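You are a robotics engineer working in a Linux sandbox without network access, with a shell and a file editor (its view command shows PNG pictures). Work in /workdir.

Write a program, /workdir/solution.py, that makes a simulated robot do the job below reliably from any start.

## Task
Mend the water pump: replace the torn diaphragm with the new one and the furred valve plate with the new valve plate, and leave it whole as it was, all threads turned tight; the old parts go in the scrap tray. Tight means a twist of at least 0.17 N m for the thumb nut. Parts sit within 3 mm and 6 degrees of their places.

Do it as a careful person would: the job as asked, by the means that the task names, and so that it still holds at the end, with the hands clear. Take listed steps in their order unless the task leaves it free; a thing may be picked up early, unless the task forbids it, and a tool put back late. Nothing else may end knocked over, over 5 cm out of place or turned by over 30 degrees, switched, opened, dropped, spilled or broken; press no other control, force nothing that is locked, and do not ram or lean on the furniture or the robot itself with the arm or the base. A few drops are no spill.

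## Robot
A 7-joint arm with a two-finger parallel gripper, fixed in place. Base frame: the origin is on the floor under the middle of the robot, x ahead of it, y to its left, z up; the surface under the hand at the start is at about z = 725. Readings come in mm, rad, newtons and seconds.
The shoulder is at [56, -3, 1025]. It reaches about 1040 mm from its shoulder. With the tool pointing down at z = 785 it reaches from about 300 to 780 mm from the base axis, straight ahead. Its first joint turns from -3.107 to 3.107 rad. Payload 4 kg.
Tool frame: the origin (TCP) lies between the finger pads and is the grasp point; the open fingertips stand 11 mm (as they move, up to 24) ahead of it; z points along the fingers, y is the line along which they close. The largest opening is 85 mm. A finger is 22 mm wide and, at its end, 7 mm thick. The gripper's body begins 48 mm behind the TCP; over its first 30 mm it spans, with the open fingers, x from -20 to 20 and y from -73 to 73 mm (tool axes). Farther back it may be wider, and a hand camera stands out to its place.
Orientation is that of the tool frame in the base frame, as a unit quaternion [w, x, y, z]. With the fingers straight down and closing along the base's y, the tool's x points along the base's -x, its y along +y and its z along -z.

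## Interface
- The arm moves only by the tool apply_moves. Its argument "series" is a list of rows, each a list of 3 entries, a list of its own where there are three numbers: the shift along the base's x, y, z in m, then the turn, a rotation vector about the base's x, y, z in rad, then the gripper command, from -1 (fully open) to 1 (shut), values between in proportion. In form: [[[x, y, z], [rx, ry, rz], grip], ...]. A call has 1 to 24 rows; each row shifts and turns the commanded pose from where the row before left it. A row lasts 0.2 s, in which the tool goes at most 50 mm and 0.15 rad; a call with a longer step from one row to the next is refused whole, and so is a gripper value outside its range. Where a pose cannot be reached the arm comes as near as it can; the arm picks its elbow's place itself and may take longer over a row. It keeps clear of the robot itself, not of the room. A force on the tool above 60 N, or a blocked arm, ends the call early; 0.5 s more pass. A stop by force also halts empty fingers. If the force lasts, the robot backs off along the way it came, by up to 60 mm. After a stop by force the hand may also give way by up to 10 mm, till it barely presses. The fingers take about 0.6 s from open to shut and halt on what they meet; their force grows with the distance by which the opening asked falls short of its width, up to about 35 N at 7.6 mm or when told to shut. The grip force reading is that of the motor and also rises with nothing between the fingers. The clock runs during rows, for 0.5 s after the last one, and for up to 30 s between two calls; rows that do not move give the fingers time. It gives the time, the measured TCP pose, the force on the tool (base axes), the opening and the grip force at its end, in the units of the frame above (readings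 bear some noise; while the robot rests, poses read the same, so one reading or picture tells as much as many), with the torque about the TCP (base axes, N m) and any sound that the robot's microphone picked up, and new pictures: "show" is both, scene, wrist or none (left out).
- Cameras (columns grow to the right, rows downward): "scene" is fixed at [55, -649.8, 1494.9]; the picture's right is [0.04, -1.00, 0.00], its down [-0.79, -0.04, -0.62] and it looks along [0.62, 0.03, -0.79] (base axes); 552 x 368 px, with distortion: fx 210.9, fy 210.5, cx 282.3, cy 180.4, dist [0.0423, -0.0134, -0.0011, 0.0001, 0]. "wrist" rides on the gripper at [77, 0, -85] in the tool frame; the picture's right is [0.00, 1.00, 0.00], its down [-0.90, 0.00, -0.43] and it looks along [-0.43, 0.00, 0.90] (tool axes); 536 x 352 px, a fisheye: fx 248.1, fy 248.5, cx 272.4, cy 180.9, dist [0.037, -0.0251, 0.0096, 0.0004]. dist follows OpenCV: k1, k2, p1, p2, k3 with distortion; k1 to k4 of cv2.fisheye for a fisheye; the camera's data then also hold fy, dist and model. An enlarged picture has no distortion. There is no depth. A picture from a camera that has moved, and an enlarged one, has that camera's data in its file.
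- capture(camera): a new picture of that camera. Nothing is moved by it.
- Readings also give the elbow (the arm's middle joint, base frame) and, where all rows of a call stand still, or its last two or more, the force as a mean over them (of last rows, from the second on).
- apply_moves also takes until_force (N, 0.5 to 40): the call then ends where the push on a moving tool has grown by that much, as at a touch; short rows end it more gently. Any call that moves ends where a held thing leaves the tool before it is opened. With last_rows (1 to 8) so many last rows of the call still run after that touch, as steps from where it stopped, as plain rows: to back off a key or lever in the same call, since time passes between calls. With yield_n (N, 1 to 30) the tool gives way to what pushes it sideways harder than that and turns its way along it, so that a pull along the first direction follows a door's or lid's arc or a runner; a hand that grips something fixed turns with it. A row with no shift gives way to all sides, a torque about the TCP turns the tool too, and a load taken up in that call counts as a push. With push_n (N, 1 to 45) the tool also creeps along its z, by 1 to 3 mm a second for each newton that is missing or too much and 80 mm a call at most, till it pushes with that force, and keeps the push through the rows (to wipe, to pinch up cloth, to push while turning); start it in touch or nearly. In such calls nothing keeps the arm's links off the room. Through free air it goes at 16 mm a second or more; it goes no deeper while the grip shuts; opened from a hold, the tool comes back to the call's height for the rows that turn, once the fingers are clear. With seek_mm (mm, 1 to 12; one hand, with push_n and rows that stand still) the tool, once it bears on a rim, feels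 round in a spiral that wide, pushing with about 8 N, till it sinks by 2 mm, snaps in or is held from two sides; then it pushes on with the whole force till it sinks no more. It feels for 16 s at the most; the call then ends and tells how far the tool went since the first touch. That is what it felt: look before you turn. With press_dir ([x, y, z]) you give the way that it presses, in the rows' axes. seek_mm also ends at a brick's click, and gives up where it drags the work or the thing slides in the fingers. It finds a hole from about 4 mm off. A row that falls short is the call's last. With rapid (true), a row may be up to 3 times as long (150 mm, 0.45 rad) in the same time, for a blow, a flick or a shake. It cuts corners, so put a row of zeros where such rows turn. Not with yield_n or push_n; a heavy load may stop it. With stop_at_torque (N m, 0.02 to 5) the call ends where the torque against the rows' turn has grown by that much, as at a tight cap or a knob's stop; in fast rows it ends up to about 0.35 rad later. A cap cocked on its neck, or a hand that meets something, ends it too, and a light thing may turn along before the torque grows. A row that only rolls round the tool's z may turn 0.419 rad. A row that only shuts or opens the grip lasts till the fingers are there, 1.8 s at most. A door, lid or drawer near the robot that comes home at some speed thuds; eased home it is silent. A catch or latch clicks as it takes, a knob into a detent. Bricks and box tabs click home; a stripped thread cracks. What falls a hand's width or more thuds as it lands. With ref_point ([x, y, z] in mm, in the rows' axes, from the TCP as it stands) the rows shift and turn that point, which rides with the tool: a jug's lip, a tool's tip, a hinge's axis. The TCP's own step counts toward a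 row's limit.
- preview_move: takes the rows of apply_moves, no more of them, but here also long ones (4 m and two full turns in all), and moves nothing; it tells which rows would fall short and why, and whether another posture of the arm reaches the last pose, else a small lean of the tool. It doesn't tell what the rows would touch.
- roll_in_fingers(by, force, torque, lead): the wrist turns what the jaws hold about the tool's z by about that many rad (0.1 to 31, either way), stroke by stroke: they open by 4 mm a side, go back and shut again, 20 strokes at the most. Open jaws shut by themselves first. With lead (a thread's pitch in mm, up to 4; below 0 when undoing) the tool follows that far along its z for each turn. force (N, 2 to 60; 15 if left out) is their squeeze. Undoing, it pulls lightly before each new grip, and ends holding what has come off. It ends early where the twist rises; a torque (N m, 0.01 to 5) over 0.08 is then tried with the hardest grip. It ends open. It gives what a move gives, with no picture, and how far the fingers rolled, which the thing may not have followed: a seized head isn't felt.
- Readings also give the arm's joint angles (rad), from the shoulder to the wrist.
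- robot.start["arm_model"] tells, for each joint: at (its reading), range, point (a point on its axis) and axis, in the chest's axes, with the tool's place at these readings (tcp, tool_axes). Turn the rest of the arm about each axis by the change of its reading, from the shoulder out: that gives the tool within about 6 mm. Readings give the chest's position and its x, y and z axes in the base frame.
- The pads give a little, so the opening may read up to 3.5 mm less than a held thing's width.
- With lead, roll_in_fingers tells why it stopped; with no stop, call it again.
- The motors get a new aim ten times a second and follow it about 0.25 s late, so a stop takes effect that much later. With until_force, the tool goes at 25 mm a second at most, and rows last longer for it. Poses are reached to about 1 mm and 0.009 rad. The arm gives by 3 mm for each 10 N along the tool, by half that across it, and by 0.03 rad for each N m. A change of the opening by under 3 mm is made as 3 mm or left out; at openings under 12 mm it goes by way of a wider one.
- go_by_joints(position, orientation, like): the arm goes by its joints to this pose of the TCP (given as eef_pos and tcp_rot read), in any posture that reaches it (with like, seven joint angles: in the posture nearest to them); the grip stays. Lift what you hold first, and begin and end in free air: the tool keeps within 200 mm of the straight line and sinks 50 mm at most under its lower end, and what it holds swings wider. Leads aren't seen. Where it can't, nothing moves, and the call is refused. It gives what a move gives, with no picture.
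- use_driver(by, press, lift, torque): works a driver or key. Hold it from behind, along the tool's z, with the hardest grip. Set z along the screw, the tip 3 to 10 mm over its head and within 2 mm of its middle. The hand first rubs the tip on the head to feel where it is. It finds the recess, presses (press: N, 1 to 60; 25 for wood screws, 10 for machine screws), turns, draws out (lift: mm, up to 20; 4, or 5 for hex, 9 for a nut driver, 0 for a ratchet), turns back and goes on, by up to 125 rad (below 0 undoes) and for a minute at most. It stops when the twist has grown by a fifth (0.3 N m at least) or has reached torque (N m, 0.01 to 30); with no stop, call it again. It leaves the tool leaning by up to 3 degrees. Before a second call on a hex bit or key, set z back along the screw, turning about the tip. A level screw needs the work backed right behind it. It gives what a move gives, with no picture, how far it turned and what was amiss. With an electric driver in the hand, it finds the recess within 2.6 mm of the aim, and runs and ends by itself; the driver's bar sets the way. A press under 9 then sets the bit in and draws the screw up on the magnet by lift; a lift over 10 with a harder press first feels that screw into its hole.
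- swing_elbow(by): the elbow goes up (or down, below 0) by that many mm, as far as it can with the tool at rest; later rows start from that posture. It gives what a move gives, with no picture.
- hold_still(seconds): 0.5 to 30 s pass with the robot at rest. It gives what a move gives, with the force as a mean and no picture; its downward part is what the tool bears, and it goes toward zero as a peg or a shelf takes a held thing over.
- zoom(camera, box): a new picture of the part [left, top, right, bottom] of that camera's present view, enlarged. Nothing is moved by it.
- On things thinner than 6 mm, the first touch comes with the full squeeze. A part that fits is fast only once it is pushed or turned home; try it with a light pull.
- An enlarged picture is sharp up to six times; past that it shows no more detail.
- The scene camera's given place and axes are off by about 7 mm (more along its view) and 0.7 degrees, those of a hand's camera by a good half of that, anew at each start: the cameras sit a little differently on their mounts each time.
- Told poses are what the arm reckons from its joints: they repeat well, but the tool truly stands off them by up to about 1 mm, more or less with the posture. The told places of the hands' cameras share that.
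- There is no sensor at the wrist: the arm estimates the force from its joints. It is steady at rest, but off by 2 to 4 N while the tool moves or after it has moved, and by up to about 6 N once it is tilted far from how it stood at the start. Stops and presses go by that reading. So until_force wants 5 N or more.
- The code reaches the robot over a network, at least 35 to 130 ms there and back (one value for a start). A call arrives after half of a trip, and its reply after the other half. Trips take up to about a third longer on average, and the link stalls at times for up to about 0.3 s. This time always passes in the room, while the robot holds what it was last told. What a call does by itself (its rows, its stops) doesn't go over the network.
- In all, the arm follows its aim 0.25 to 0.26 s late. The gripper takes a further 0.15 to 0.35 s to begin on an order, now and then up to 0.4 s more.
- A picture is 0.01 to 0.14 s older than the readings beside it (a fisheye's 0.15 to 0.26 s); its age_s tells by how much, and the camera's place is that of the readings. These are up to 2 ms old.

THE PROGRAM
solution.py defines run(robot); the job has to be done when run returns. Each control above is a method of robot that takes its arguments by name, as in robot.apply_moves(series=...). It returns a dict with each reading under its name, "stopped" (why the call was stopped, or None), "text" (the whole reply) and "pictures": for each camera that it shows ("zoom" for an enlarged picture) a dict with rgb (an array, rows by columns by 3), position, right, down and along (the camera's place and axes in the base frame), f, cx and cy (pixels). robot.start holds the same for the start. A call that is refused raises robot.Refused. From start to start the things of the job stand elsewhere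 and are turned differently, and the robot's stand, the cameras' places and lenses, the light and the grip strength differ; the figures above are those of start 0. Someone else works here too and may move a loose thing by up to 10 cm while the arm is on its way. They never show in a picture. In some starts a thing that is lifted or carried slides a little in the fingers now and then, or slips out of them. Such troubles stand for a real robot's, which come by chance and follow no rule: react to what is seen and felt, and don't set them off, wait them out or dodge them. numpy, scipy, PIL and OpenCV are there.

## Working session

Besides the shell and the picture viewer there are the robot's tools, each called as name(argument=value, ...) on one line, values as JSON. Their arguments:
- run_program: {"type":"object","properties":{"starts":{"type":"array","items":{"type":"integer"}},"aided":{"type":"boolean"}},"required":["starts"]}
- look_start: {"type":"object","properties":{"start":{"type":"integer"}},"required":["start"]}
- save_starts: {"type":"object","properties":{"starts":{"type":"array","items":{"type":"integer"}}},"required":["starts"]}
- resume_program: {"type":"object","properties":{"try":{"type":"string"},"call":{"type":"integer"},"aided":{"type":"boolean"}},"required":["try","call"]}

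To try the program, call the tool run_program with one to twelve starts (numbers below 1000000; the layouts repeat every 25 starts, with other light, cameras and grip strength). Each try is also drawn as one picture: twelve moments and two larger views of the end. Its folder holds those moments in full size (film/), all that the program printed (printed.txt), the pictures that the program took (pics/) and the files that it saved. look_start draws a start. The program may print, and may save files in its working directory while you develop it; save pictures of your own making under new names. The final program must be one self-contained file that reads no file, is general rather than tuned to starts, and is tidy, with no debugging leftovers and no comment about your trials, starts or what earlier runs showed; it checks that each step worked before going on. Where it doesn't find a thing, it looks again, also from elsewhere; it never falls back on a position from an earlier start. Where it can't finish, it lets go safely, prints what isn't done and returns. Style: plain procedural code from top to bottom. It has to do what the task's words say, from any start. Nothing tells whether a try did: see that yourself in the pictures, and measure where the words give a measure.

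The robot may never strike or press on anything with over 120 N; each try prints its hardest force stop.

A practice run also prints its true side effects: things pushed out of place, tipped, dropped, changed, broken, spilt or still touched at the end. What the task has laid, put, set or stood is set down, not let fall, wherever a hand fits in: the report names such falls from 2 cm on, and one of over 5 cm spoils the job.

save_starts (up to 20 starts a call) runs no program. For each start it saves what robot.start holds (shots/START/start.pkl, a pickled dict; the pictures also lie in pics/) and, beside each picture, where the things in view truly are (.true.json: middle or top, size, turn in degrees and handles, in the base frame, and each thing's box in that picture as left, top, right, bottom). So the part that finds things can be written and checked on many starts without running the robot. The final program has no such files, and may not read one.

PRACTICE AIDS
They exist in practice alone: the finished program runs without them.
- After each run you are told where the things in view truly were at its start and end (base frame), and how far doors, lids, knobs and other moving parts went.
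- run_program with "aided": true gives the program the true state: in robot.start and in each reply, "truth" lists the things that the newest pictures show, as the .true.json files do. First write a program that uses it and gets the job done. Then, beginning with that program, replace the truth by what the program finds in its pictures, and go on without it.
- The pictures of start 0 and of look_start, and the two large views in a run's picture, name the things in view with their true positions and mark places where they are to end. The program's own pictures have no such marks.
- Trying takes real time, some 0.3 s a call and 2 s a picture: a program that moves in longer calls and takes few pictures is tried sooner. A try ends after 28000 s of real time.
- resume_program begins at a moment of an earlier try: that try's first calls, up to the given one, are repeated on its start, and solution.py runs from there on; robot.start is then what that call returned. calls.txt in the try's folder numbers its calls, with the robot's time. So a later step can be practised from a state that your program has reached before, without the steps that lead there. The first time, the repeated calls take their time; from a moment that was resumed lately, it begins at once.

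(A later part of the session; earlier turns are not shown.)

```bash
cd /workdir && cat src/e_handle.py
```

```text
# ------------------------------------------------------------------- places

def new_place(base, frames, entry, slack, lean, costs=0.0):
    """Where a thing may end: any of `frames` on the thing `base`, or on the table.

    It may meet the base from `entry` mm above on, and can slide the last `slack` mm by
    itself. The hand may lean there by `lean`. Some frames may cost more than others.
    """
    return Record(base=base, frames=np.array(frames), entry=entry, slack=slack, lean=lean,
                  costs=costs)


def goals_of(place):
    return place.base.pose @ place.frames if place.base else place.frames


def all_round(place=NONE):
    return np.array([pose(place, UP * TURN * k / 24) for k in range(24)])


def spare_place(thing, slope=0.0):
    """A roomy spot of bare table near the pump, for the thing upright or tipped by `slope`."""
    space = room.space
    for other in others(thing):
        space = np.minimum(space, length((room.cells - centre(other))[..., :2]) - other.radius)
    out = length((room.cells - SHOULDER)[..., :2])
    costs = (length(room.cells - room.pump.pose[:3, 3]) - np.minimum(room.space, 110)
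             + 8 * np.maximum(thing.radius + 48 - space, 0)
             + 5 * np.maximum(np.abs(out - 550) - (50 if slope else 110), 0))
    best = np.unravel_index(costs.argmin(), costs.shape)
    if space[best] < thing.radius + 15:
        raise Stuck(f"there is no room to put the {thing.name} down")
    tipped = pose(turn=[slope, 0, 0])
    lowest = apply(tipped, thing.skin)[:, 2].min()
    stances = tipped @ alike(thing)[::1 if thing.period else 4] if slope else [tipped]
    frames = all_round(room.cells[best] - UP * lowest)
    later = np.tile(righting_costs(thing, frames @ tipped), len(stances)) if 1 < slope < 2 else 0.0
    return new_place(None, [frame @ stance for stance in stances for frame in frames],
                     4, 7, 0.85, later)


def righting_costs(thing, frames):
    """How hard it will be to stand the thing up from each of these poses on its side."""
    moving, fixed = body(hand_shape(thing.width + 14)), body(solids_of(others(thing)))
    costs = []
    for frame in frames:
        top, above = bearing(frame[:3, 2]), apply(frame, UP * thing.waist) + UP * 15
        hand = downward(top + np.pi, 0.7, above)
        costs.append(min(4, strain(hand) + crowding(hand, moving, fixed)))
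    return costs


def tray_place(thing):
    """The spots along the tray's middle that leave room for a second disc."""
    slots = [np.array([0, along, TRAY_FLOOR]) for along in (-50, -17, 17, 50)]
    free = [slot for slot in slots
            if all(length(apply(room.tray.pose, slot) - centre(other)) > 62
                   for other in others(thing, room.tray))]
    if not free:
        raise Stuck("there is no room in the scrap tray")
    frames = np.concatenate([all_round(slot) for slot in free])
    return new_place(room.tray, [*frames, *(frames @ overturned(thing))], 24, 7, 0.7)


def seat_place(thing, seat, tip, lean=0.0):
    """A seat on the pump, reached over a pin or studs that end at the height `tip`."""
    frames = [seat] if thing is room.head else seat @ alike(thing)
    entry = tip - seat[2, 3]
    return new_place(room.pump, frames, entry, min(entry - 4.2, 14), lean)


# ----------------------------------------------------------------- handling

def leaning(heading, lean):
    """A leaning hand, moved over so that its pads' lower corners do the holding."""
    return downward(heading, lean) @ pose([7 * np.sin(2 * lean), 0, 0])


def grasps_of(thing):
    """Poses of the hand in the thing's frame, and what each costs for being a poor hold."""
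    deepest = min(7.5, thing.waist - 1.5) - fingertip(thing.width)
    leans = np.radians(np.arange(-180, 180, 5))
    holds = [(pose(UP * thing.waist) @ leaning(side, lean), 0.0)
             for side in thing.sides for lean in leans]
    if askew(thing) and abs(2 * thing.middle[2] - thing.width) < 2:
        by_the_ends = pose(thing.middle, UP * bearing(thing.pose[2])) @ pose(turn=[0, TURN / 4, 0])
        holds += [(by_the_ends @ leaning(side, lean), 1.0)
                  for side in (TURN / 4, -TURN / 4) for lean in leans]
    options = [(hand @ pose(UP * (deepest - short)), cost + 0.1 * short) for hand, cost in holds
               if tilt(thing.pose @ hand) > np.pi - 1.05 for short in (0, 1.5, 3, 4.5, 6)]
    return [np.array(column) for column in zip(*options)] or (np.zeros((0, 4, 4)), np.zeros(0))


def hover(thing, hand):
    """The hand drawn back from its grasp till the fingertips are clear above the thing."""
    top = apply(thing.pose, thing.skin)[:, 2].max()
    if over_pump(thing):
        top = max(top, room.table + STUD_TOP)
    below = top + 14 - apply(hand, UP * fingertip(thing.width))[2] + 11 * abs(hand[2, 0])
    return hand @ pose(-UP * below / abs(hand[2, 2]))


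def over_pump(thing):
    offset = centre(thing) - room.pump.pose[:3, 3]
    return length(offset[:2]) < 50 and offset[2] > 60


def crowding(hand, moving, fixed):
    """A cost for the hand's nearness to things; infinite where it would run into them."""
    there, above, behind = gaps([hand, shifted(hand, UP * 6), hand @ pose(-UP * 30)], moving, fixed)
    gap = min(above, behind)
    if gap < 1.5 or (there < 0.8 and not arm.held):
        return np.inf
    return 0.04 * max(0, 7 - gap) ** 2


def awkwardness(hands, most_lean):
    """A cost for leaning, and for the arm's strain at the hands and on the way back from them."""
    leans = np.pi - tilt(hands)
    cost = np.maximum(strain(hands), strain(hands @ pose(-UP * 35)))
    return np.where(leans < most_lean, cost + 3 * leans ** 2 + 4 * leans ** 4, np.inf)


def plan(thing, place):
    """The easiest grasp and goal that take the thing to the place, or None."""
    goals = goals_of(place)
    if arm.held:
        grasps, costs = np.linalg.inv(arm.in_hand)[None], np.zeros(1)
    else:
        grasps, costs = grasps_of(thing)
        hands = thing.pose @ grasps
        costs += awkwardness(hands, np.pi) + 0.03 * length(hands[:, :3, 0] - arm.aim[:3, 0])
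        for miss in thing.misses:
            costs += 2 * (length(hands[:, :3, :3] - miss[:3, :3]).max(1) < 0.35)
    ends = goals @ grasps[:, None]
    most_lean = place.lean + (0.16 if arm.held else 0.05)
    costs = costs[:, None] + place.costs + awkwardness(ends, most_lean)
    taking, leaving = body(hand_shape(thing.width + 14)), body(hand_shape(thing.width + 8))
    before, after = body(obstacles()), body(obstacles(thing))
    at_start = {0: 0.0} if arm.held else {}
    best, least, tried = None, np.inf, 0
    for grasp, goal in zip(*np.unravel_index(np.argsort(costs, axis=None), costs.shape)):
        if costs[grasp, goal] >= least or tried > 1000:
            break
        if grasp not in at_start:
            at_start[grasp] = crowding(thing.pose @ grasps[grasp], taking, before)
        cost = costs[grasp, goal] + at_start[grasp]
        if cost < least:
            tried += 1
            cost += crowding(ends[grasp, goal], leaving, after)
        if cost < least:
            best, least = Record(grasp=grasps[grasp], goal=goals[goal]), cost - 0.02
    return best


def view_in_hand(thing):
    """A close picture of the held thing, in the hand's frame and with any squash undone."""
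    view = close_view(centre(thing), 0.95 * thing.radius + 8)
    squash = arm.opening / thing.width if thing.soft else 1
    view.frame = arm.camera @ arm.mount
    view.frame[1, :3] *= squash
    view.screens = hand_shape(arm.opening / squash)
    return view


def fit_in_hand(thing, view, slides=(0,), pivots=(0,)):
    waist = apply(arm.first_hold, UP * thing.waist)
    guesses = [pose(waist - slide * arm.hand[2, :3], [0, pivot, 0]) @ pose(-waist) @ arm.first_hold
               for slide in slides for pivot in pivots]
    return best_fit(view, thing.shape, guesses, 0, (0.7, 0.3, 3, 0.01, 0.08, 0.02))


def take_hold(thing):
    """Shut the fingers on the thing and note how it sits; tell whether it sits well."""
    set_jaws(0)
    if not -5 < arm.opening - thing.width < 3:
        return False
    view = view_in_hand(thing)
    held = np.linalg.inv(view.hand) @ thing.pose
    held[1, 3] -= apply(held, thing.middle)[1]
    play = (3, 0.3, 0.5, 0.02, 0.02, 0.02) if askew(thing) else (3, 0.2, 0, 0, 0, 0.02)
    fit = best_fit(view, thing.shape, [shifted(held, [x, 0, 0]) for x in range(-6, 7)], 0, play)
    if fit.share < thing.sure - 0.2 or abs((fit.pose - held)[0, 3]) > 4.5:
        return False
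    arm.held, thing.on = thing, None
    arm.in_hand = arm.first_hold = fit.pose
    arm.first_fit = fit_in_hand(thing, view)
    if arm.first_fit.share > fit.share + 0.03 and abs((arm.first_fit.pose - fit.pose)[2, 3]) > 1.5:
        for _ in range(4):  # it lay higher or lower than it seemed: go by its size instead
            arm.in_hand = arm.first_hold = arm.first_fit.pose
            arm.first_fit = fit_in_hand(thing, view)
    return True


def check_hold(thing):
    """See how the thing has slid in the fingers since they shut; tell whether it shows."""
    view = view_in_hand(thing)
    fit = fit_in_hand(thing, view, np.arange(-2, 13))
    if fit.share < 0.7 * arm.first_fit.share:
        fit = fit_in_hand(thing, view, np.arange(-2, 13), np.arange(-0.6, 0.7, 0.1))
    if fit.share < 0.5 * arm.first_fit.share:
        return False
    arm.in_hand = fit.pose @ np.linalg.inv(arm.first_fit.pose) @ arm.first_hold
    thing.pose = arm.hand @ arm.in_hand
    return True


def lift(thing):
    """Draw the held thing straight up, off any pin or stud; tell whether it came freely."""
    lowest = apply(thing.pose, thing.skin)[:, 2].min()
    by = max(8, room.table + STUD_TOP + 4 - lowest) if over_pump(thing) else 8
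    return rise(by, 4, until_force=15)


def let_go(thing):
    """Open the fingers and draw them back from the thing."""
    arm.held = None
    set_jaws(thing.width + 8)
    back = hover(thing, arm.aim)
    follow(way(arm.aim, back, 12) + [back])


def pick(thing, place):
    """Take the thing up in a grasp that suits the place; tell whether that worked."""
    choice = plan(thing, place)
    if not choice:
        return False
    travel(hover(thing, thing.pose @ choice.grasp), thing.width + 14)
    expected = centre(thing)
    if not refresh(thing):
        if thing.on and not watch(thing.on):
            find_again(thing.on)
        if length(centre(thing) - expected) < 3:
            find_again(thing)
        return False
    choice = plan(thing, place)
    if not choice or length(centre(thing) - expected) > 3:
        return False
    hand = thing.pose @ choice.grasp
    thing.misses.append(hand)
    if length(turn_between(arm.aim, hand)) > 0.3:
        travel(hover(thing, hand))
    if not glide(hand @ pose(-UP * 2), 3.5, until_force=6):
        glide(hover(thing, hand), 12)
        return False
    settle(hand)
    if take_hold(thing) and (lift(thing) or lift(thing)):
        thing.misses.clear()
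        return True
    if arm.held:
        glide(hand, 2, until_force=6)
    let_go(thing)
    return False


def lower(thing, goal, place):
    """Lower the held thing to the goal by feel; tell whether it may be let go there."""
    hand = goal @ np.linalg.inv(arm.in_hand)
    settle(shifted(hand, UP * (place.entry + 3)))
    for force in (6, 7, 9):
        rise(hand[2, 3] - 5 - arm.aim[2, 3], 1.5, until_force=force)
        left = thing.pose[2, 3] - goal[2, 3]
        if left < min(2.2, place.slack) or (left > place.entry - 4 and force > 6):
            break
    if left < place.slack:
        return True
    rise(hand[2, 3] + place.entry + 14 - arm.aim[2, 3], 4)
    return False


def bring(thing, place):
    """Carry the held thing to the place and lower it there; tell whether it sits.

    After each miss it looks again, and tries a step farther along a spiral.
    """
    misses = 0
    for _ in range(10):
        choice = plan(thing, place)
        if not choice:
            return False
        travel(shifted(choice.goal @ choice.grasp, UP * (place.entry + 14)))
        if place.base:
            expected = centre(place.base)
            if not watch(place.base):
                return False
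            if length(centre(place.base) - expected) > 5:
                continue
        if not check_hold(thing) and place.base is room.pump:
            return False
        choice = plan(thing, place)
        aside = 0.8 * np.sqrt(misses) * level(2.4 * misses) - thing.offset * arm.aim[:3, 0]
        if choice and lower(thing, shifted(choice.goal, aside), place):
            return True
        misses += 1
        if place.base is not room.pump and misses > 1:
            break
    return False


def watch(base):
    """Make sure of the pump or the tray from where the hand is; tell whether it shows."""
    lay_flat(base, room.table)
    top = apply(base.pose, 1.6 * base.middle)
    return (refresh(base, close_view(top, 0.85 * base.radius if base is room.tray else 72))
            or refresh(base, close_view(top, base.radius + 30), 40))


def release(thing, place):
    """Let go of the thing at the place, and see how it has come to rest."""
    let_go(thing)
    if tilt(thing.pose) < 0.25:
        lay_flat(thing, goals_of(place)[0][2, 3] if place.base else room.table)
    on_pump = place.base is room.pump
    view = close_view(centre(thing), 68 if on_pump else thing.radius + 12)
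    if on_pump:
        refresh(room.pump, view)
    fit = best_fit(unglinted(view, thing, tilt(thing.pose)), thing.shape, [thing.pose], 8,
                   (3, 3, 2, 0.04, 0.04, 0.1), solids_of(others(thing)))
    if fit.share < thing.sure - thing.doubt:
        find_again(thing)
    elif tilt(fit.pose) > 0.07 or abs(fit.pose[2, 3] - thing.pose[2, 3]) > 2.5:
        thing.pose = at_rest(thing, fit.pose, view.frame[:3, 3]) if not on_pump else fit.pose
    else:
        refresh(thing, view)


def in_tray(thing):
    inside = apply(np.linalg.inv(room.tray.pose) @ thing.pose, thing.skin)
    return np.all(np.abs(inside) < (53, 90, 30))


def sits(thing, place):
    """Whether the thing is at the place: anyhow in the tray, upright, or true in its seat."""
    if place.base is room.tray:
        return in_tray(thing)
    return not askew(thing) and (not place.base or any(
        length((goal - thing.pose)[:3, 3]) < 2.4 and length(turn_between(goal, thing.pose)) < 0.07
        for goal in goals_of(place)))


def way_down(thing):
    """The spare place that leaves the thing as near to upright as one grasp can, or None."""
    for slope in (0, 0.15, *(thing.lying + np.array([0, -0.35, 0.3, 0.6])), np.pi):
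        place = spare_place(thing, slope)
        if plan(thing, place):
            return place
    return None


def plan_nudge(thing):
    """A level stroke of the shut fingers that pushes the thing toward open table, or None."""
    fingers, fixed, everything = body(hand_shape(0)), body(obstacles(thing)), body(obstacles())
    points = apply(thing.pose, thing.skin)
    foot = np.append(centre(thing)[:2], points[:, 2].min())
    walls = fixed.skin[fixed.skin[:, 2] > foot[2] + 12]
    turns = np.array([pose(turn=lean * level(axis)) @ downward(heading, 0, UP * fingertip(0))
                      for lean in (0.01, 0.2, 0.4, 0.65) for axis in np.arange(8) * TURN / 8
                      for heading in np.arange(12) * TURN / 12])
    costs, strokes = awkwardness(turns + pose(foot) - np.eye(4), np.pi), []
    for angle in np.arange(16) * TURN / 16:
        shift, left = 45 * level(angle), level(angle + TURN / 4)
        track = points + UP * 3 + shift * np.linspace(0.2, 1, 5)[:, None, None]
        if (distance(fixed.shape, track).min() < -1
                or not room.top[length(room.cells - foot - shift) < 30].all()):
            continue
        space = min(80, length((walls - foot - shift)[:, :2]).min())
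        behind = foot - (thing.radius + 14) * level(angle)
        strokes += [(cost - 0.05 * (space - abs(aside) - up), shift, turn,
                     behind + aside * left + UP * up)
                    for turn, cost in zip(turns, costs) if cost < np.inf for aside in (0, 10, -10)
                    for up in np.arange(6, np.ptp(points[:, 2]) - 1, 10)]
    for _, shift, turn, tip in sorted(strokes, key=lambda stroke: stroke[0])[:8000]:
        start = shifted(turn, tip)
        path = [shifted(start, shift * part) for part in np.linspace(0, 1.2, 7)]
        if (gaps(path[3:4], fingers, fixed) > 1.5 and strain(np.array(path)).max() < np.inf
                and crowding(start, fingers, everything) < np.inf
                and gaps(path, fingers, fixed).min() > 1.5):
            return Record(start=start, end=path[-1], shift=shift)
    return None


def nudge(thing):
    """Push a thing out from where the fingers can't get round it."""
    stroke = plan_nudge(thing)
    if not stroke:
        raise Stuck(f"the hand can't get at the {thing.name}")
    travel(stroke.start @ pose(-UP * 40), 0)
    if glide(stroke.start, 3.5, until_force=6):
        glide(stroke.end, 3.5, until_force=7)
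    glide(arm.aim @ pose(-UP * 40), 12)
    find_again(thing)


def make_room(thing):
    """See whether what seems to hem the thing in is still there, and if so push it out."""
    for other in [*others(thing), thing]:
        close = other.on is None and distance(solids_of([other]), centre(thing), 60) < 50
        if close and not shows_from_nearer(other):
            find_again(other)
    if not way_down(thing):
        nudge(thing)


def set_aside(thing):
    """Put the held thing down on a spare spot of the table."""
    for _ in range(4):
        place = way_down(thing)
        if not place:
            break
        if bring(thing, place):
            release(thing, place)
            return
        room.space[length(room.cells - place.frames[0][:3, 3]) < 50] = 0
    raise Stuck(f"the {thing.name} could not be put down")


def fetch(thing, place_for):
    """Take the thing to its place and hold it there, whatever befalls it; give the place.

    Where no one grasp suits both ends, it is put down and taken anew in between.
    """
    for _ in range(24):
        try:
            place = place_for(thing)
            if (askew(thing) and place.base is room.pump) or not plan(thing, place):
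                spare = way_down(thing)
                if arm.held or (spare and pick(thing, spare)):
                    set_aside(thing)
                elif not spare:
                    make_room(thing)
            elif arm.held or pick(thing, place):
                if bring(thing, place):
                    return place
                set_aside(thing)
                if place.base:
                    find_again(place.base)
        except Slipped:
            find_again(thing)
        except Blocked:
            unwind()
    raise Stuck(f"the {thing.name} could not be brought to its place")


def move(thing, place_for):
    """Take the thing to its place, let go, and see that it lies there as it should."""
    for _ in range(4):
        place = fetch(thing, place_for)
        release(thing, place)
        if sits(thing, place):
            thing.on = place.base
            return
    raise Stuck(f"the {thing.name} does not sit in its place")
```

```bash
cd /workdir && cat src/f_job.py
```

```text
# --------------------------------------------------------------- thumb nuts

def turning_pose(stud, heading):
    """The hand on a stud's axis, with its fingertips just clear of the pump head."""
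    height = FLANGE_TOP + BLOCK_TOP + fingertip(25) + 1.8
    place = np.append(CORNERS[stud] * STUD_OFFSET, height)
    return downward(heading, 0, apply(room.pump.pose, place))


def swivel(point, by, step):
    """Poses of the hand as it turns round the upright through the point."""
    return [pose(point, UP * by * part) @ pose(-point) @ arm.aim
            for part in np.linspace(0, 1, int(abs(by) / step) + 2)]


def roll(opening, by):
    """Set the jaws, then roll by up to `by`, as far as the wrist goes; give how far."""
    by = np.clip(by, -WRIST_STOP - arm.roll, WRIST_STOP - arm.roll)
    arm.asked = opening
    quick, slow = (swivel(arm.aim[:3, 3], by, step) for step in (0.41, 0.14))
    try:
        free = follow(quick + quick[-1:] * 3)
    except arm.robot.Refused:  # long rows are taken only right round the tool's axis
        free = follow(slow)
    if not free:
        raise Stuck("the hand met something while turning a thumb nut")
    for _ in range(4):
        if length(turn_between(arm.hand, arm.aim)) < 0.06:
            break
        follow([arm.aim])
    return abs(by)


def unscrew(nut, stud):
    """Turn a nut off its stud, and end holding it: it comes free only in the last stroke."""
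    heading = bearing(centre(nut) - SHOULDER) - 2.4
    for _ in range(4):
        travel(shifted(turning_pose(stud, heading), UP * 22), nut.width + 12)
        expected = centre(nut)
        if not watch(room.pump):
            find_again(room.pump)
        elif length(centre(nut) - expected) < 3 and glide(
                shifted(turning_pose(stud, heading), UP), 3.5, until_force=6):
            break
    else:
        raise Stuck("the fingers do not get round a thumb nut")
    settle(turning_pose(stud, heading))
    to_go = THREAD_LENGTH / PITCH * TURN - 0.4
    for _ in range(24):
        roll(nut.width + 8, -TURN)
        if to_go > 0.3:
            to_go -= roll(0, to_go)
            continue
        roll(0, TURN)
        start = arm.aim
        if rise(9, 1, until_force=7):
            nut.pose = shifted(room.pump.pose @ stud_seat(stud, THREAD_LENGTH), UP * 9)
            return
        glide(start, 3)
    raise Stuck("a thumb nut does not come off")


def take_off(nut, stud):
    """Unscrew a nut and stand it on the table."""
    unscrew(nut, stud)
    nut.on = None
    if not take_hold(nut):
        if arm.opening > nut.width / 2:
            rise(-12, 1.5, until_force=6)
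            let_go(nut)
        find_again(nut)
    move(nut, spare_place)


def bears_twist():
    """Try the nut between the fingers with the twist asked for; tell whether it stands."""
    reply = arm.robot.roll_in_fingers(by=0.6, force=35, torque=TIGHT, lead=PITCH)
    read(reply)
    arm.asked = arm.opening
    return "torque asked for" in str(reply["stopped"]) and abs(reply["fingers rolled"]) < 0.3


def tighten(nut, stud):
    """Turn down the nut that the hand holds on a stud; tell whether it gets tight.

    The last of the turns are spare: the fingers slide round a nut that is tight.
    """
    arm.held = None
    rise(-0.7)
    first_turn = min(3.0, arm.roll + WRIST_STOP)
    follow(swivel(centre(nut), -first_turn, 0.14))
    to_go = (THREAD_LENGTH / PITCH + 0.6) * TURN - first_turn
    for _ in range(5):
        set_jaws(nut.width + 8)
        settle(turning_pose(stud, bearing(arm.aim[:3, 0])))
        while to_go > 1.2:
            roll(nut.width + 8, TURN)
            to_go -= roll(0, -to_go)
            if arm.opening < nut.width / 2:
                raise Slipped("a thumb nut fell off its stud")
        nut.pose, nut.on = room.pump.pose @ stud_seat(stud), room.pump
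        if bears_twist():
            return True
        to_go = 4.0
    return False


def is_down(nut):
    """Whether the nut is seen to bear on the pump head, from here or from elsewhere."""
    for aside in (np.pi, 1.7, -1.7, None):
        top = apply(room.pump.pose, UP * STUD_TOP)
        view = close_view(top, 70)
        if refresh(room.pump, view):
            fit = best_fit(view, nut.shape, [shifted(nut.pose, UP * up) for up in range(8)], 0,
                           (0.3, 0.3, 3, 0.01, 0.01, 0), solids_of(others(nut)))
            if fit.share > nut.sure - 0.1 and abs(fit.pose[2, 3] - nut.pose[2, 3]) < 2:
                return True
        if aside is not None:
            look_at(top, aside, 110, 170)
    return False


def put_on(nut, stud):
    """Set a nut on a stud and turn it down; tell whether it ends tight on the pump head."""
    for _ in range(3):
        if nut.on:
            take_off(nut, stud)
        fetch(nut, lambda part: seat_place(part, stud_seat(stud, THREAD_LENGTH), STUD_TOP))
        try:
            tight = tighten(nut, stud)
        except Slipped:
            find_again(nut)
            continue
        let_go(nut)
        if tight and is_down(nut):
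            return True
    return False


# ------------------------------------------------------------------ the job

def begin(robot):
    """Note the arm's state, and list the pump as it is put together."""
    vars(arm).update(robot=robot, held=None, asked=WIDEST, mount=np.eye(4))
    read(robot.start)
    arm.camera = np.linalg.inv(arm.hand) @ view_of(robot.start["pictures"]["wrist"]).told
    room.things, room.tint = [], np.array([0.15, 0.23, 4.85])
    set_table(ROUGH_TABLE)
    room.pump = new_thing("pump", MOTOR_SHAPE, RED, 30, TURN / 2, sure=0.38, pose=np.eye(4))
    room.head = new_thing("pump head", HEAD_SHAPE, RED, 30, TURN / 2, 34, 41.5, sure=0.4,
                          sides=(TURN / 4, -TURN / 4), pose=pose(UP * FLANGE_TOP), on=room.pump)
    room.nuts = [new_thing("thumb nut", NUT_SHAPE, BRASS, 25, 0, 24.5, 20, offset=0.7,
                           lying=1.31, pose=stud_seat(stud), on=room.pump) for stud in range(4)]
    room.tray = new_thing("scrap tray", TRAY_SHAPE, YELLOW, 130, TURN / 2, sure=0.38)


def lay_in_tray(disc):
    """Lay the disc in the tray; one that has slipped in there out of reach may stay."""
    try:
        move(disc, tray_place)
    except Stuck:
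        if arm.held or disc.pose is None or not in_tray(disc):
            raise
        disc.on = room.tray


def scrap(disc, height):
    """Take the uppermost disc out of the pump and lay it in the tray; give its seat."""
    seat = pose(UP * height)
    top = apply(room.pump.pose, UP * height)
    for aside in (np.pi, 1.7, -1.7):
        if not look_at(top, aside, 35, 210):
            continue
        disc.pose = room.pump.pose @ seat
        view = close_view(top, 68)
        if not refresh(room.pump, view):
            find_again(room.pump)
            continue
        fit = best_fit(view, disc.shape, [room.pump.pose @ seat @ spin for spin in spins(disc)], 3,
                       STANDING, solids_of(others(disc)))
        if fit.share > disc.sure:
            disc.pose, disc.on = fit.pose, room.pump
            spin = bearing(fit.pose[:3, 0]) - bearing(room.pump.pose[:3, 0])
            lay_in_tray(disc)
            return pose(UP * height, UP * spin)
    raise Stuck(f"the {disc.name} is not to be seen in the pump")


def check_scrap(disc):
    """See that the disc still lies in the tray, and lay it back if it doesn't."""
    look_at(centre(disc), np.pi, 60, 240)
    if not watch(room.tray):
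        find_again(room.tray)
    if not refresh(disc):
        find_again(disc)
    if not in_tray(disc):
        lay_in_tray(disc)


def mend(to_do):
    """Do the steps of the job, striking each off `to_do` when it is done."""
    new_diaphragm = new_disc("new diaphragm", 10, ORANGE, fresh=True, soft=True)
    new_plate = new_disc("new valve plate", 12, BLUE, fresh=True)
    old_diaphragm = new_disc("torn diaphragm", 10, GREY, soft=True)
    old_plate = new_disc("furred valve plate", 12, GREY)

    measure_pump()
    map_table()
    for thing in (room.tray, new_plate, new_diaphragm):
        find(thing, centre(room.pump), False)
    fence_clutter()
    to_do.pop(0)

    for stud, nut in enumerate(room.nuts):
        take_off(nut, stud)
    move(room.head, spare_place)
    to_do.pop(0)

    old_diaphragm.pose, old_diaphragm.on = room.pump.pose @ pose(UP * FLANGE_TOP), room.pump
    plate_seat = scrap(old_plate, FLANGE_TOP + 10)
    diaphragm_seat = scrap(old_diaphragm, FLANGE_TOP)
    to_do.pop(0)

    move(new_diaphragm, lambda disc: seat_place(disc, diaphragm_seat, PIN_TOP, 0.3))
    move(new_plate, lambda disc: seat_place(disc, plate_seat, PIN_TOP, 0.3))
    to_do.pop(0)

    move(room.head, lambda head: seat_place(head, pose(UP * FLANGE_TOP), STUD_TOP))
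    to_do.pop(0)

    if not all([put_on(nut, stud) for stud, nut in enumerate(room.nuts)]):
        raise Stuck("a thumb nut does not get tight")
    to_do.pop(0)

    check_scrap(old_plate)
    check_scrap(old_diaphragm)
    to_do.pop(0)


def withdraw():
    """Put down what is still held, and take the hand up and clear of the work."""
    thing = arm.held
    try:
        if thing:
            set_aside(thing)
    except Stuck:
        if arm.held:
            arm.held = None
            rise(room.table - arm.aim[2, 3], 3, until_force=6)
    if arm.asked == 0:
        set_jaws(min(WIDEST, arm.opening + 8))
    glide(raised(arm.aim, room.table + 320), 20)


def run(robot):
    to_do = ["find the pump, the new parts and the scrap tray",
             "take off the thumb nuts and the pump head",
             "lay the old valve plate and diaphragm in the scrap tray",
             "fit the new diaphragm and valve plate",
             "put the pump head back",
             "put the thumb nuts back and turn them tight",
             "see that the old parts still lie in the scrap tray"]
    begin(robot)
    try:
        mend(to_do)
        print("The pump is mended.")
    except (Stuck, robot.Refused) as trouble:
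        print(f"Stopped: {trouble}. Not done: {'; '.join(to_do)}.")
    withdraw()
```

```bash
cd /workdir && cat src/a_shapes.py
```

```text
"""Mend the water pump: fit a new diaphragm and valve plate and close it again.

Lengths are in mm, angles in rad. A pose is a 4 x 4 matrix; a thing's frame
lies in the middle of its underside. Things are found by fitting the edges of
their shapes to pictures, and the same shapes keep the hand clear of them.
"""
from types import SimpleNamespace as Record

import cv2
import numpy as np
from scipy.optimize import least_squares
from scipy.spatial.transform import Rotation

UP = np.array([0.0, 0.0, 1.0])
NONE = np.zeros(3)
TURN = 2 * np.pi
CORNERS = np.array([[1, 1], [-1, -1], [1, -1], [-1, 1]])  # crosswise order

SHOULDER = np.array([60.0, 0.0, 1024.7])
UPPER_ARM, FOREARM, WRIST_TO_TCP = 420.8, 314.4, 309.5
LONGEST_STRETCH = 722.0  # from the shoulder to the wrist
MOST_BEND, WRIST_STOP = 2.0, 2.85  # how far the wrist is bent, and rolled either way
WIDEST = 85.0
ROUGH_TABLE = 725.0
CELL = 2.5  # of the table's map
FLANGE_TOP, PIN_TOP, STUD_TOP, STUD_OFFSET = 82.0, 100.0, 126.0, 30.0
BOSS_TOP, BLOCK_TOP, TRAY_FLOOR, DISC_RADIUS = 33.0, 50.0, 4.0, 29.0
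THREAD_LENGTH, PITCH = 6.0, 1.0
TIGHT = 0.21  # N m: what the task asks, and some for the noise of the reading
RED, ORANGE, BRASS = (-0.2, 0.4, 0.36), (0.93, 0.33, 0.27), (1.4, 0.28, 0.26)
YELLOW, BLUE, GREY = (1.57, 0.22, 0.35), (-2.45, 0.42, 0.45), (-2.2, 0.5, 0.12)

arm = Record()
room = Record()


class Stuck(Exception):
    """A step could not be done."""


class Blocked(Stuck):
    """The arm did not get to a pose."""


class Slipped(Stuck):
    """The held thing has left the fingers."""


# ---------------------------------------------------------------- geometry

def pose(place=NONE, turn=NONE):
    matrix = np.eye(4)
    matrix[:3, :3] = Rotation.from_rotvec(turn).as_matrix()
    matrix[:3, 3] = place
    return matrix


def shifted(frame, by, turn=NONE):
    """The pose shifted along the base's axes and turned about its own origin."""
    result = frame.copy()
    result[..., :3, :3] = Rotation.from_rotvec(turn).as_matrix() @ frame[..., :3, :3]
    result[..., :3, 3] += by
    return result


def apply(frame, points):
    return points @ frame[:3, :3].T + frame[:3, 3]


def length(vectors):
    return np.linalg.norm(vectors, axis=-1)


def unit(vectors):
    return vectors / (length(vectors)[..., None] + 1e-12)


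def wrapped(angle, period=TURN):
    return (angle + period / 2) % period - period / 2


def level(angle):
    return np.array([np.cos(angle), np.sin(angle), 0.0])


def bearing(vector):
    return np.arctan2(vector[1], vector[0])


def turn_between(first, second):
    return Rotation.from_matrix(second[:3, :3] @ first[:3, :3].T).as_rotvec()


def downward(heading, lean=0.0, place=NONE):
    """A hand with its camera toward `heading`, and its fingers leaning that way."""
    return pose(place, UP * heading) @ np.diag([1, -1, -1, 1]) @ pose(turn=[0, lean, 0])


def tilt(frame):
    return np.arccos(np.clip(frame[..., 2, 2], -1, 1))


def grid(centre, reach, step):
    """Points of a level square; rows run along y and columns along x."""
    line = step * np.arange(-round(reach / step), round(reach / step) + 1)
    x, y = np.meshgrid(line, line)
    return np.stack([x, y, 0 * x], -1) + centre


# ------------------------------------------------------------------ shapes

def prism(half, span, at=(0, 0), corner=None, wall=np.inf, frame=np.eye(4), edged=True):
    """A rod, tube or round-cornered block that runs along z over `span`."""
    half = np.array([*np.broadcast_to(half, 2), (span[1] - span[0]) / 2], float)
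    return Record(frame=frame @ pose([*at, sum(span) / 2]), half=half, wall=wall,
                  corner=half[0] if corner is None else corner, edged=edged)


def disc_shape(height):
    spots = [prism(9.5, (height, height), 17.6 * level(TURN * (k / 3 + 1 / 4))[:2])
             for k in range(3)]
    return [prism(DISC_RADIUS, (0, height), wall=23.5)] + spots


MOTOR_SHAPE = (
    [prism((74.5, 54.5), (0, 9.5), corner=0.5), prism(36, (9.2, 64)),
     prism(39.8, (64, FLANGE_TOP), corner=8),
     prism(5, (FLANGE_TOP, 97.5)), prism(3, (PIN_TOP, PIN_TOP))]
    + [prism(4.7, (10.5, 10.5), corner * (60, 40)) for corner in CORNERS]
    + [prism(2.9, (FLANGE_TOP, 125), corner * STUD_OFFSET) for corner in CORNERS]
    + [prism(2, (STUD_TOP, STUD_TOP), corner * STUD_OFFSET) for corner in CORNERS])
HEAD_SHAPE = (
    [prism(32.9, (0, 29.5)), prism((16.9, 13.9), (29.5, 48.3), corner=2.8),
     prism(8.5, (-51.5, 51.5), wall=4, frame=pose([0, 0, 15], [0, TURN / 4, 0]))]
    + [prism(9, (0, BOSS_TOP), corner * STUD_OFFSET, wall=5.6) for corner in CORNERS])
NUT_SHAPE = [prism(12, (15, 25), wall=8.6), prism(8, (0, 15), wall=4.6)]
TRAY_SHAPE = [prism((52.5, 90), (27.5, 27.5), corner=10, wall=3),
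              prism((52.5, 90), (0, 28), corner=10, wall=3, edged=False),
              prism((50, 87.5), (0, 12), corner=8, wall=3, edged=False),
              prism((50, 87.5), (0, TRAY_FLOOR), corner=8, edged=False)]


def stud_seat(stud, up=0.0):
    """A nut's frame on the pump, `up` mm short of tight."""
    return pose([*CORNERS[stud] * STUD_OFFSET, FLANGE_TOP + BOSS_TOP + up])


def fingertip(opening):
    """How far the fingertips stand ahead of the TCP."""
    return np.interp(opening, [0, 25, 34, 58, 72, WIDEST], [24, 23.7, 23, 19.3, 15.7, 11])


def hand_shape(opening):
    tip, side = fingertip(opening), opening / 2
    shape = [prism((20, 45 + opening / 3), (-78, -48), corner=8),
             prism((38, 46), (-142, -78), corner=30), prism(46, (-310, -142)),
             prism((85, 22), (-120, -78), (10, 0), corner=2),
             prism((24, 50), (-175, -135), (54, 0), corner=15)]
    for sign in (1, -1):
        shape += [prism((11, 3.6), (tip - 38, tip), (0, sign * (side + 3.6)), corner=0.5),
                  prism((14, 9), (tip - 46, tip - 35), (0, sign * (side + 9)), corner=2),
                  prism((20, 16), (-48, tip - 46), (0, sign * (side + 14)), corner=4)]
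    return shape


def placed(shape, frame):
    return [Record(**{**vars(solid), "frame": frame @ solid.frame}) for solid in shape]


def rim(solid, spacing, inset=0.0):
    """Points round the solid's middle section, with their outward normals."""
    angles = np.arange(0.5, 129) * TURN / 128
    normals = np.stack([np.cos(angles), np.sin(angles), 0 * angles], -1)
    points = np.sign(normals) * (solid.half - solid.corner) + (solid.corner - inset) * normals
    run_up = np.concatenate([[0], np.cumsum(length(np.diff(points, axis=0)))])
    marks = np.linspace(0, run_up[-1], max(16, int(run_up[-1] / spacing)), endpoint=False)
    both = np.stack([np.interp(marks, run_up, column)
                     for column in np.hstack([points, normals]).T], -1)
    return both[:, :3], both[:, 3:]


def skin(solids):
    """Points all over the sides of the solids."""
    points = []
    for solid in solids:
        spacing = 4 + solid.half[:2].min() / 5
        ring = rim(solid, spacing)[0]
        for height in np.linspace(-1, 1, 2 + int(2 * solid.half[2] / spacing)):
            points.append(apply(solid.frame, ring + UP * height * solid.half[2]))
    return np.concatenate(points)


def body(shape):
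    return Record(shape=shape, skin=skin(shape))


def distance(solids, points, limit=30.0):
    """Signed distance from each point to the nearest solid, up to `limit`."""
    flat = points.reshape(-1, 3)
    squares = np.einsum("ij,ij->i", flat, flat)
    nearest = np.full(len(flat), float(limit))
    for solid in solids:
        middle = solid.frame[:3, 3]
        close = np.flatnonzero(squares - 2 * (flat @ middle) + middle @ middle
                               < (length(solid.half) + limit) ** 2)
        x, y, z = (np.abs((flat[close] - middle) @ solid.frame[:3, :3]) - solid.half).T
        side = beyond(x + solid.corner, y + solid.corner) - solid.corner
        side = np.maximum(side, -side - solid.wall)
        nearest[close] = np.minimum(nearest[close], beyond(side, z))
    return nearest.reshape(points.shape[:-1])


def beyond(a, b):
    """Signed distance from a right-angled corner, given those from its faces."""
    return np.hypot(np.maximum(a, 0), np.maximum(b, 0)) + np.minimum(np.maximum(a, b), 0)


def edges(solids, eye, screens=()):
    """Points and directions along the edges of the solids that the eye sees."""
    points, directions = [], []
    for solid in (solid for solid in solids if solid.edged):
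        spacing = 1.2 + solid.half[:2].min() / 20
        local_eye = (eye - solid.frame[:3, 3]) @ solid.frame[:3, :3]
        height = solid.half[2]
        ring, normals = rim(solid, spacing)
        lines = [(ring + UP * z, np.cross(UP, normals)) for z in {height, -height}]
        facing = np.sum((local_eye - ring) * normals, -1) > 0
        rise = np.arange(1 - height, height, spacing)[:, None] * UP
        lines += [(point + rise, UP + 0 * rise) for point in ring[facing != np.roll(facing, 1)]]
        if np.isfinite(solid.wall):
            ring, normals = rim(solid, spacing, solid.wall)
            lines.append((ring + UP * np.sign(local_eye[2]) * height, np.cross(UP, normals)))
        points += [apply(solid.frame, line[0]) for line in lines]
        directions += [line[1] @ solid.frame[:3, :3].T for line in lines]
    points, directions = np.concatenate(points), np.concatenate(directions)
    from_point, from_eye = np.linspace(1, 12, 32) ** 2, -np.arange(40.0, 140, 8)
    for steps in (from_point[:6], from_point[6:], from_eye):
        whole = length(eye - points)[:, None]
        steps = np.where(steps > 0, steps, whole + steps)
        rays = points[:, None] + unit(eye - points)[:, None] * steps[..., None]
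        free = distance([*solids, *screens], rays, 0.0) > -0.2
        seen = np.all(free | (steps < 1) | (steps > whole - 30), axis=1)
        points, directions = points[seen], directions[seen]
    return points, directions


# ------------------------------------------------------------------ things

def new_thing(name, shape, colour, patch, period, width=0.0, waist=0.0, **more):
    """A thing not yet found.

    colour: its hue against the table, the spread of that, and its least strength.
    patch: how wide the colour shows.
    period: the turn after which it looks the same; lying: its tilt when on its side.
    width, waist, sides: how wide it is gripped, how high, and from where.
    offset: how much nearer to the camera its foot hangs in the fingers than it seems to.
    sure: the share of its edges that must show; doubt: what is let off in poor light.
    fresh: it is a new disc, whose colour tells it apart and whose spots show its top.
    on: the thing that it moves with; misses: grasps that have not got it.
    """
    points = skin(shape)
    middle = UP * points[:, 2].max() / 2
    thing = Record(name=name, shape=shape, colour=colour, patch=patch, period=period,
                   width=width, waist=waist, skin=points, middle=middle,
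                   radius=length(points - middle).max(), sides=np.arange(24) * TURN / 24,
                   lying=TURN / 4, disc=False, fresh=False, soft=False, sure=0.5, doubt=0.0,
                   offset=0.0, pose=None, on=None, misses=[])
    vars(thing).update(more)
    room.things.append(thing)
    return thing


def new_disc(name, height, colour, **more):
    return new_thing(name, disc_shape(height), colour, 50, TURN / 3, 2 * DISC_RADIUS, height / 2,
                     disc=True, **more)


def centre(thing):
    return apply(thing.pose, thing.middle)


def askew(thing):
    return tilt(thing.pose) > 0.04


def overturned(thing):
    return pose(2 * thing.middle, [np.pi, 0, 0])


def others(*but):
    return [thing for thing in room.things
            if thing.pose is not None and not any(thing is left_out for left_out in but)]


def solids_of(things):
    return [solid for thing in things for solid in placed(thing.shape, thing.pose)]


def obstacles(*but):
    return room.furniture + solids_of(others(arm.held, *but))


def riders(thing):
    """The thing and all that moves with it."""
    return [thing] + [part for part in others() if part.on is thing]


def put(thing, frame):
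    change = frame @ np.linalg.inv(thing.pose)
    for part in riders(thing):
        part.pose = change @ part.pose


def lay_flat(thing, height):
    put(thing, pose([*thing.pose[:2, 3], height], UP * bearing(thing.pose[:3, 0])))


def whole_shape(thing):
    return placed(solids_of(riders(thing)), np.linalg.inv(thing.pose))
```

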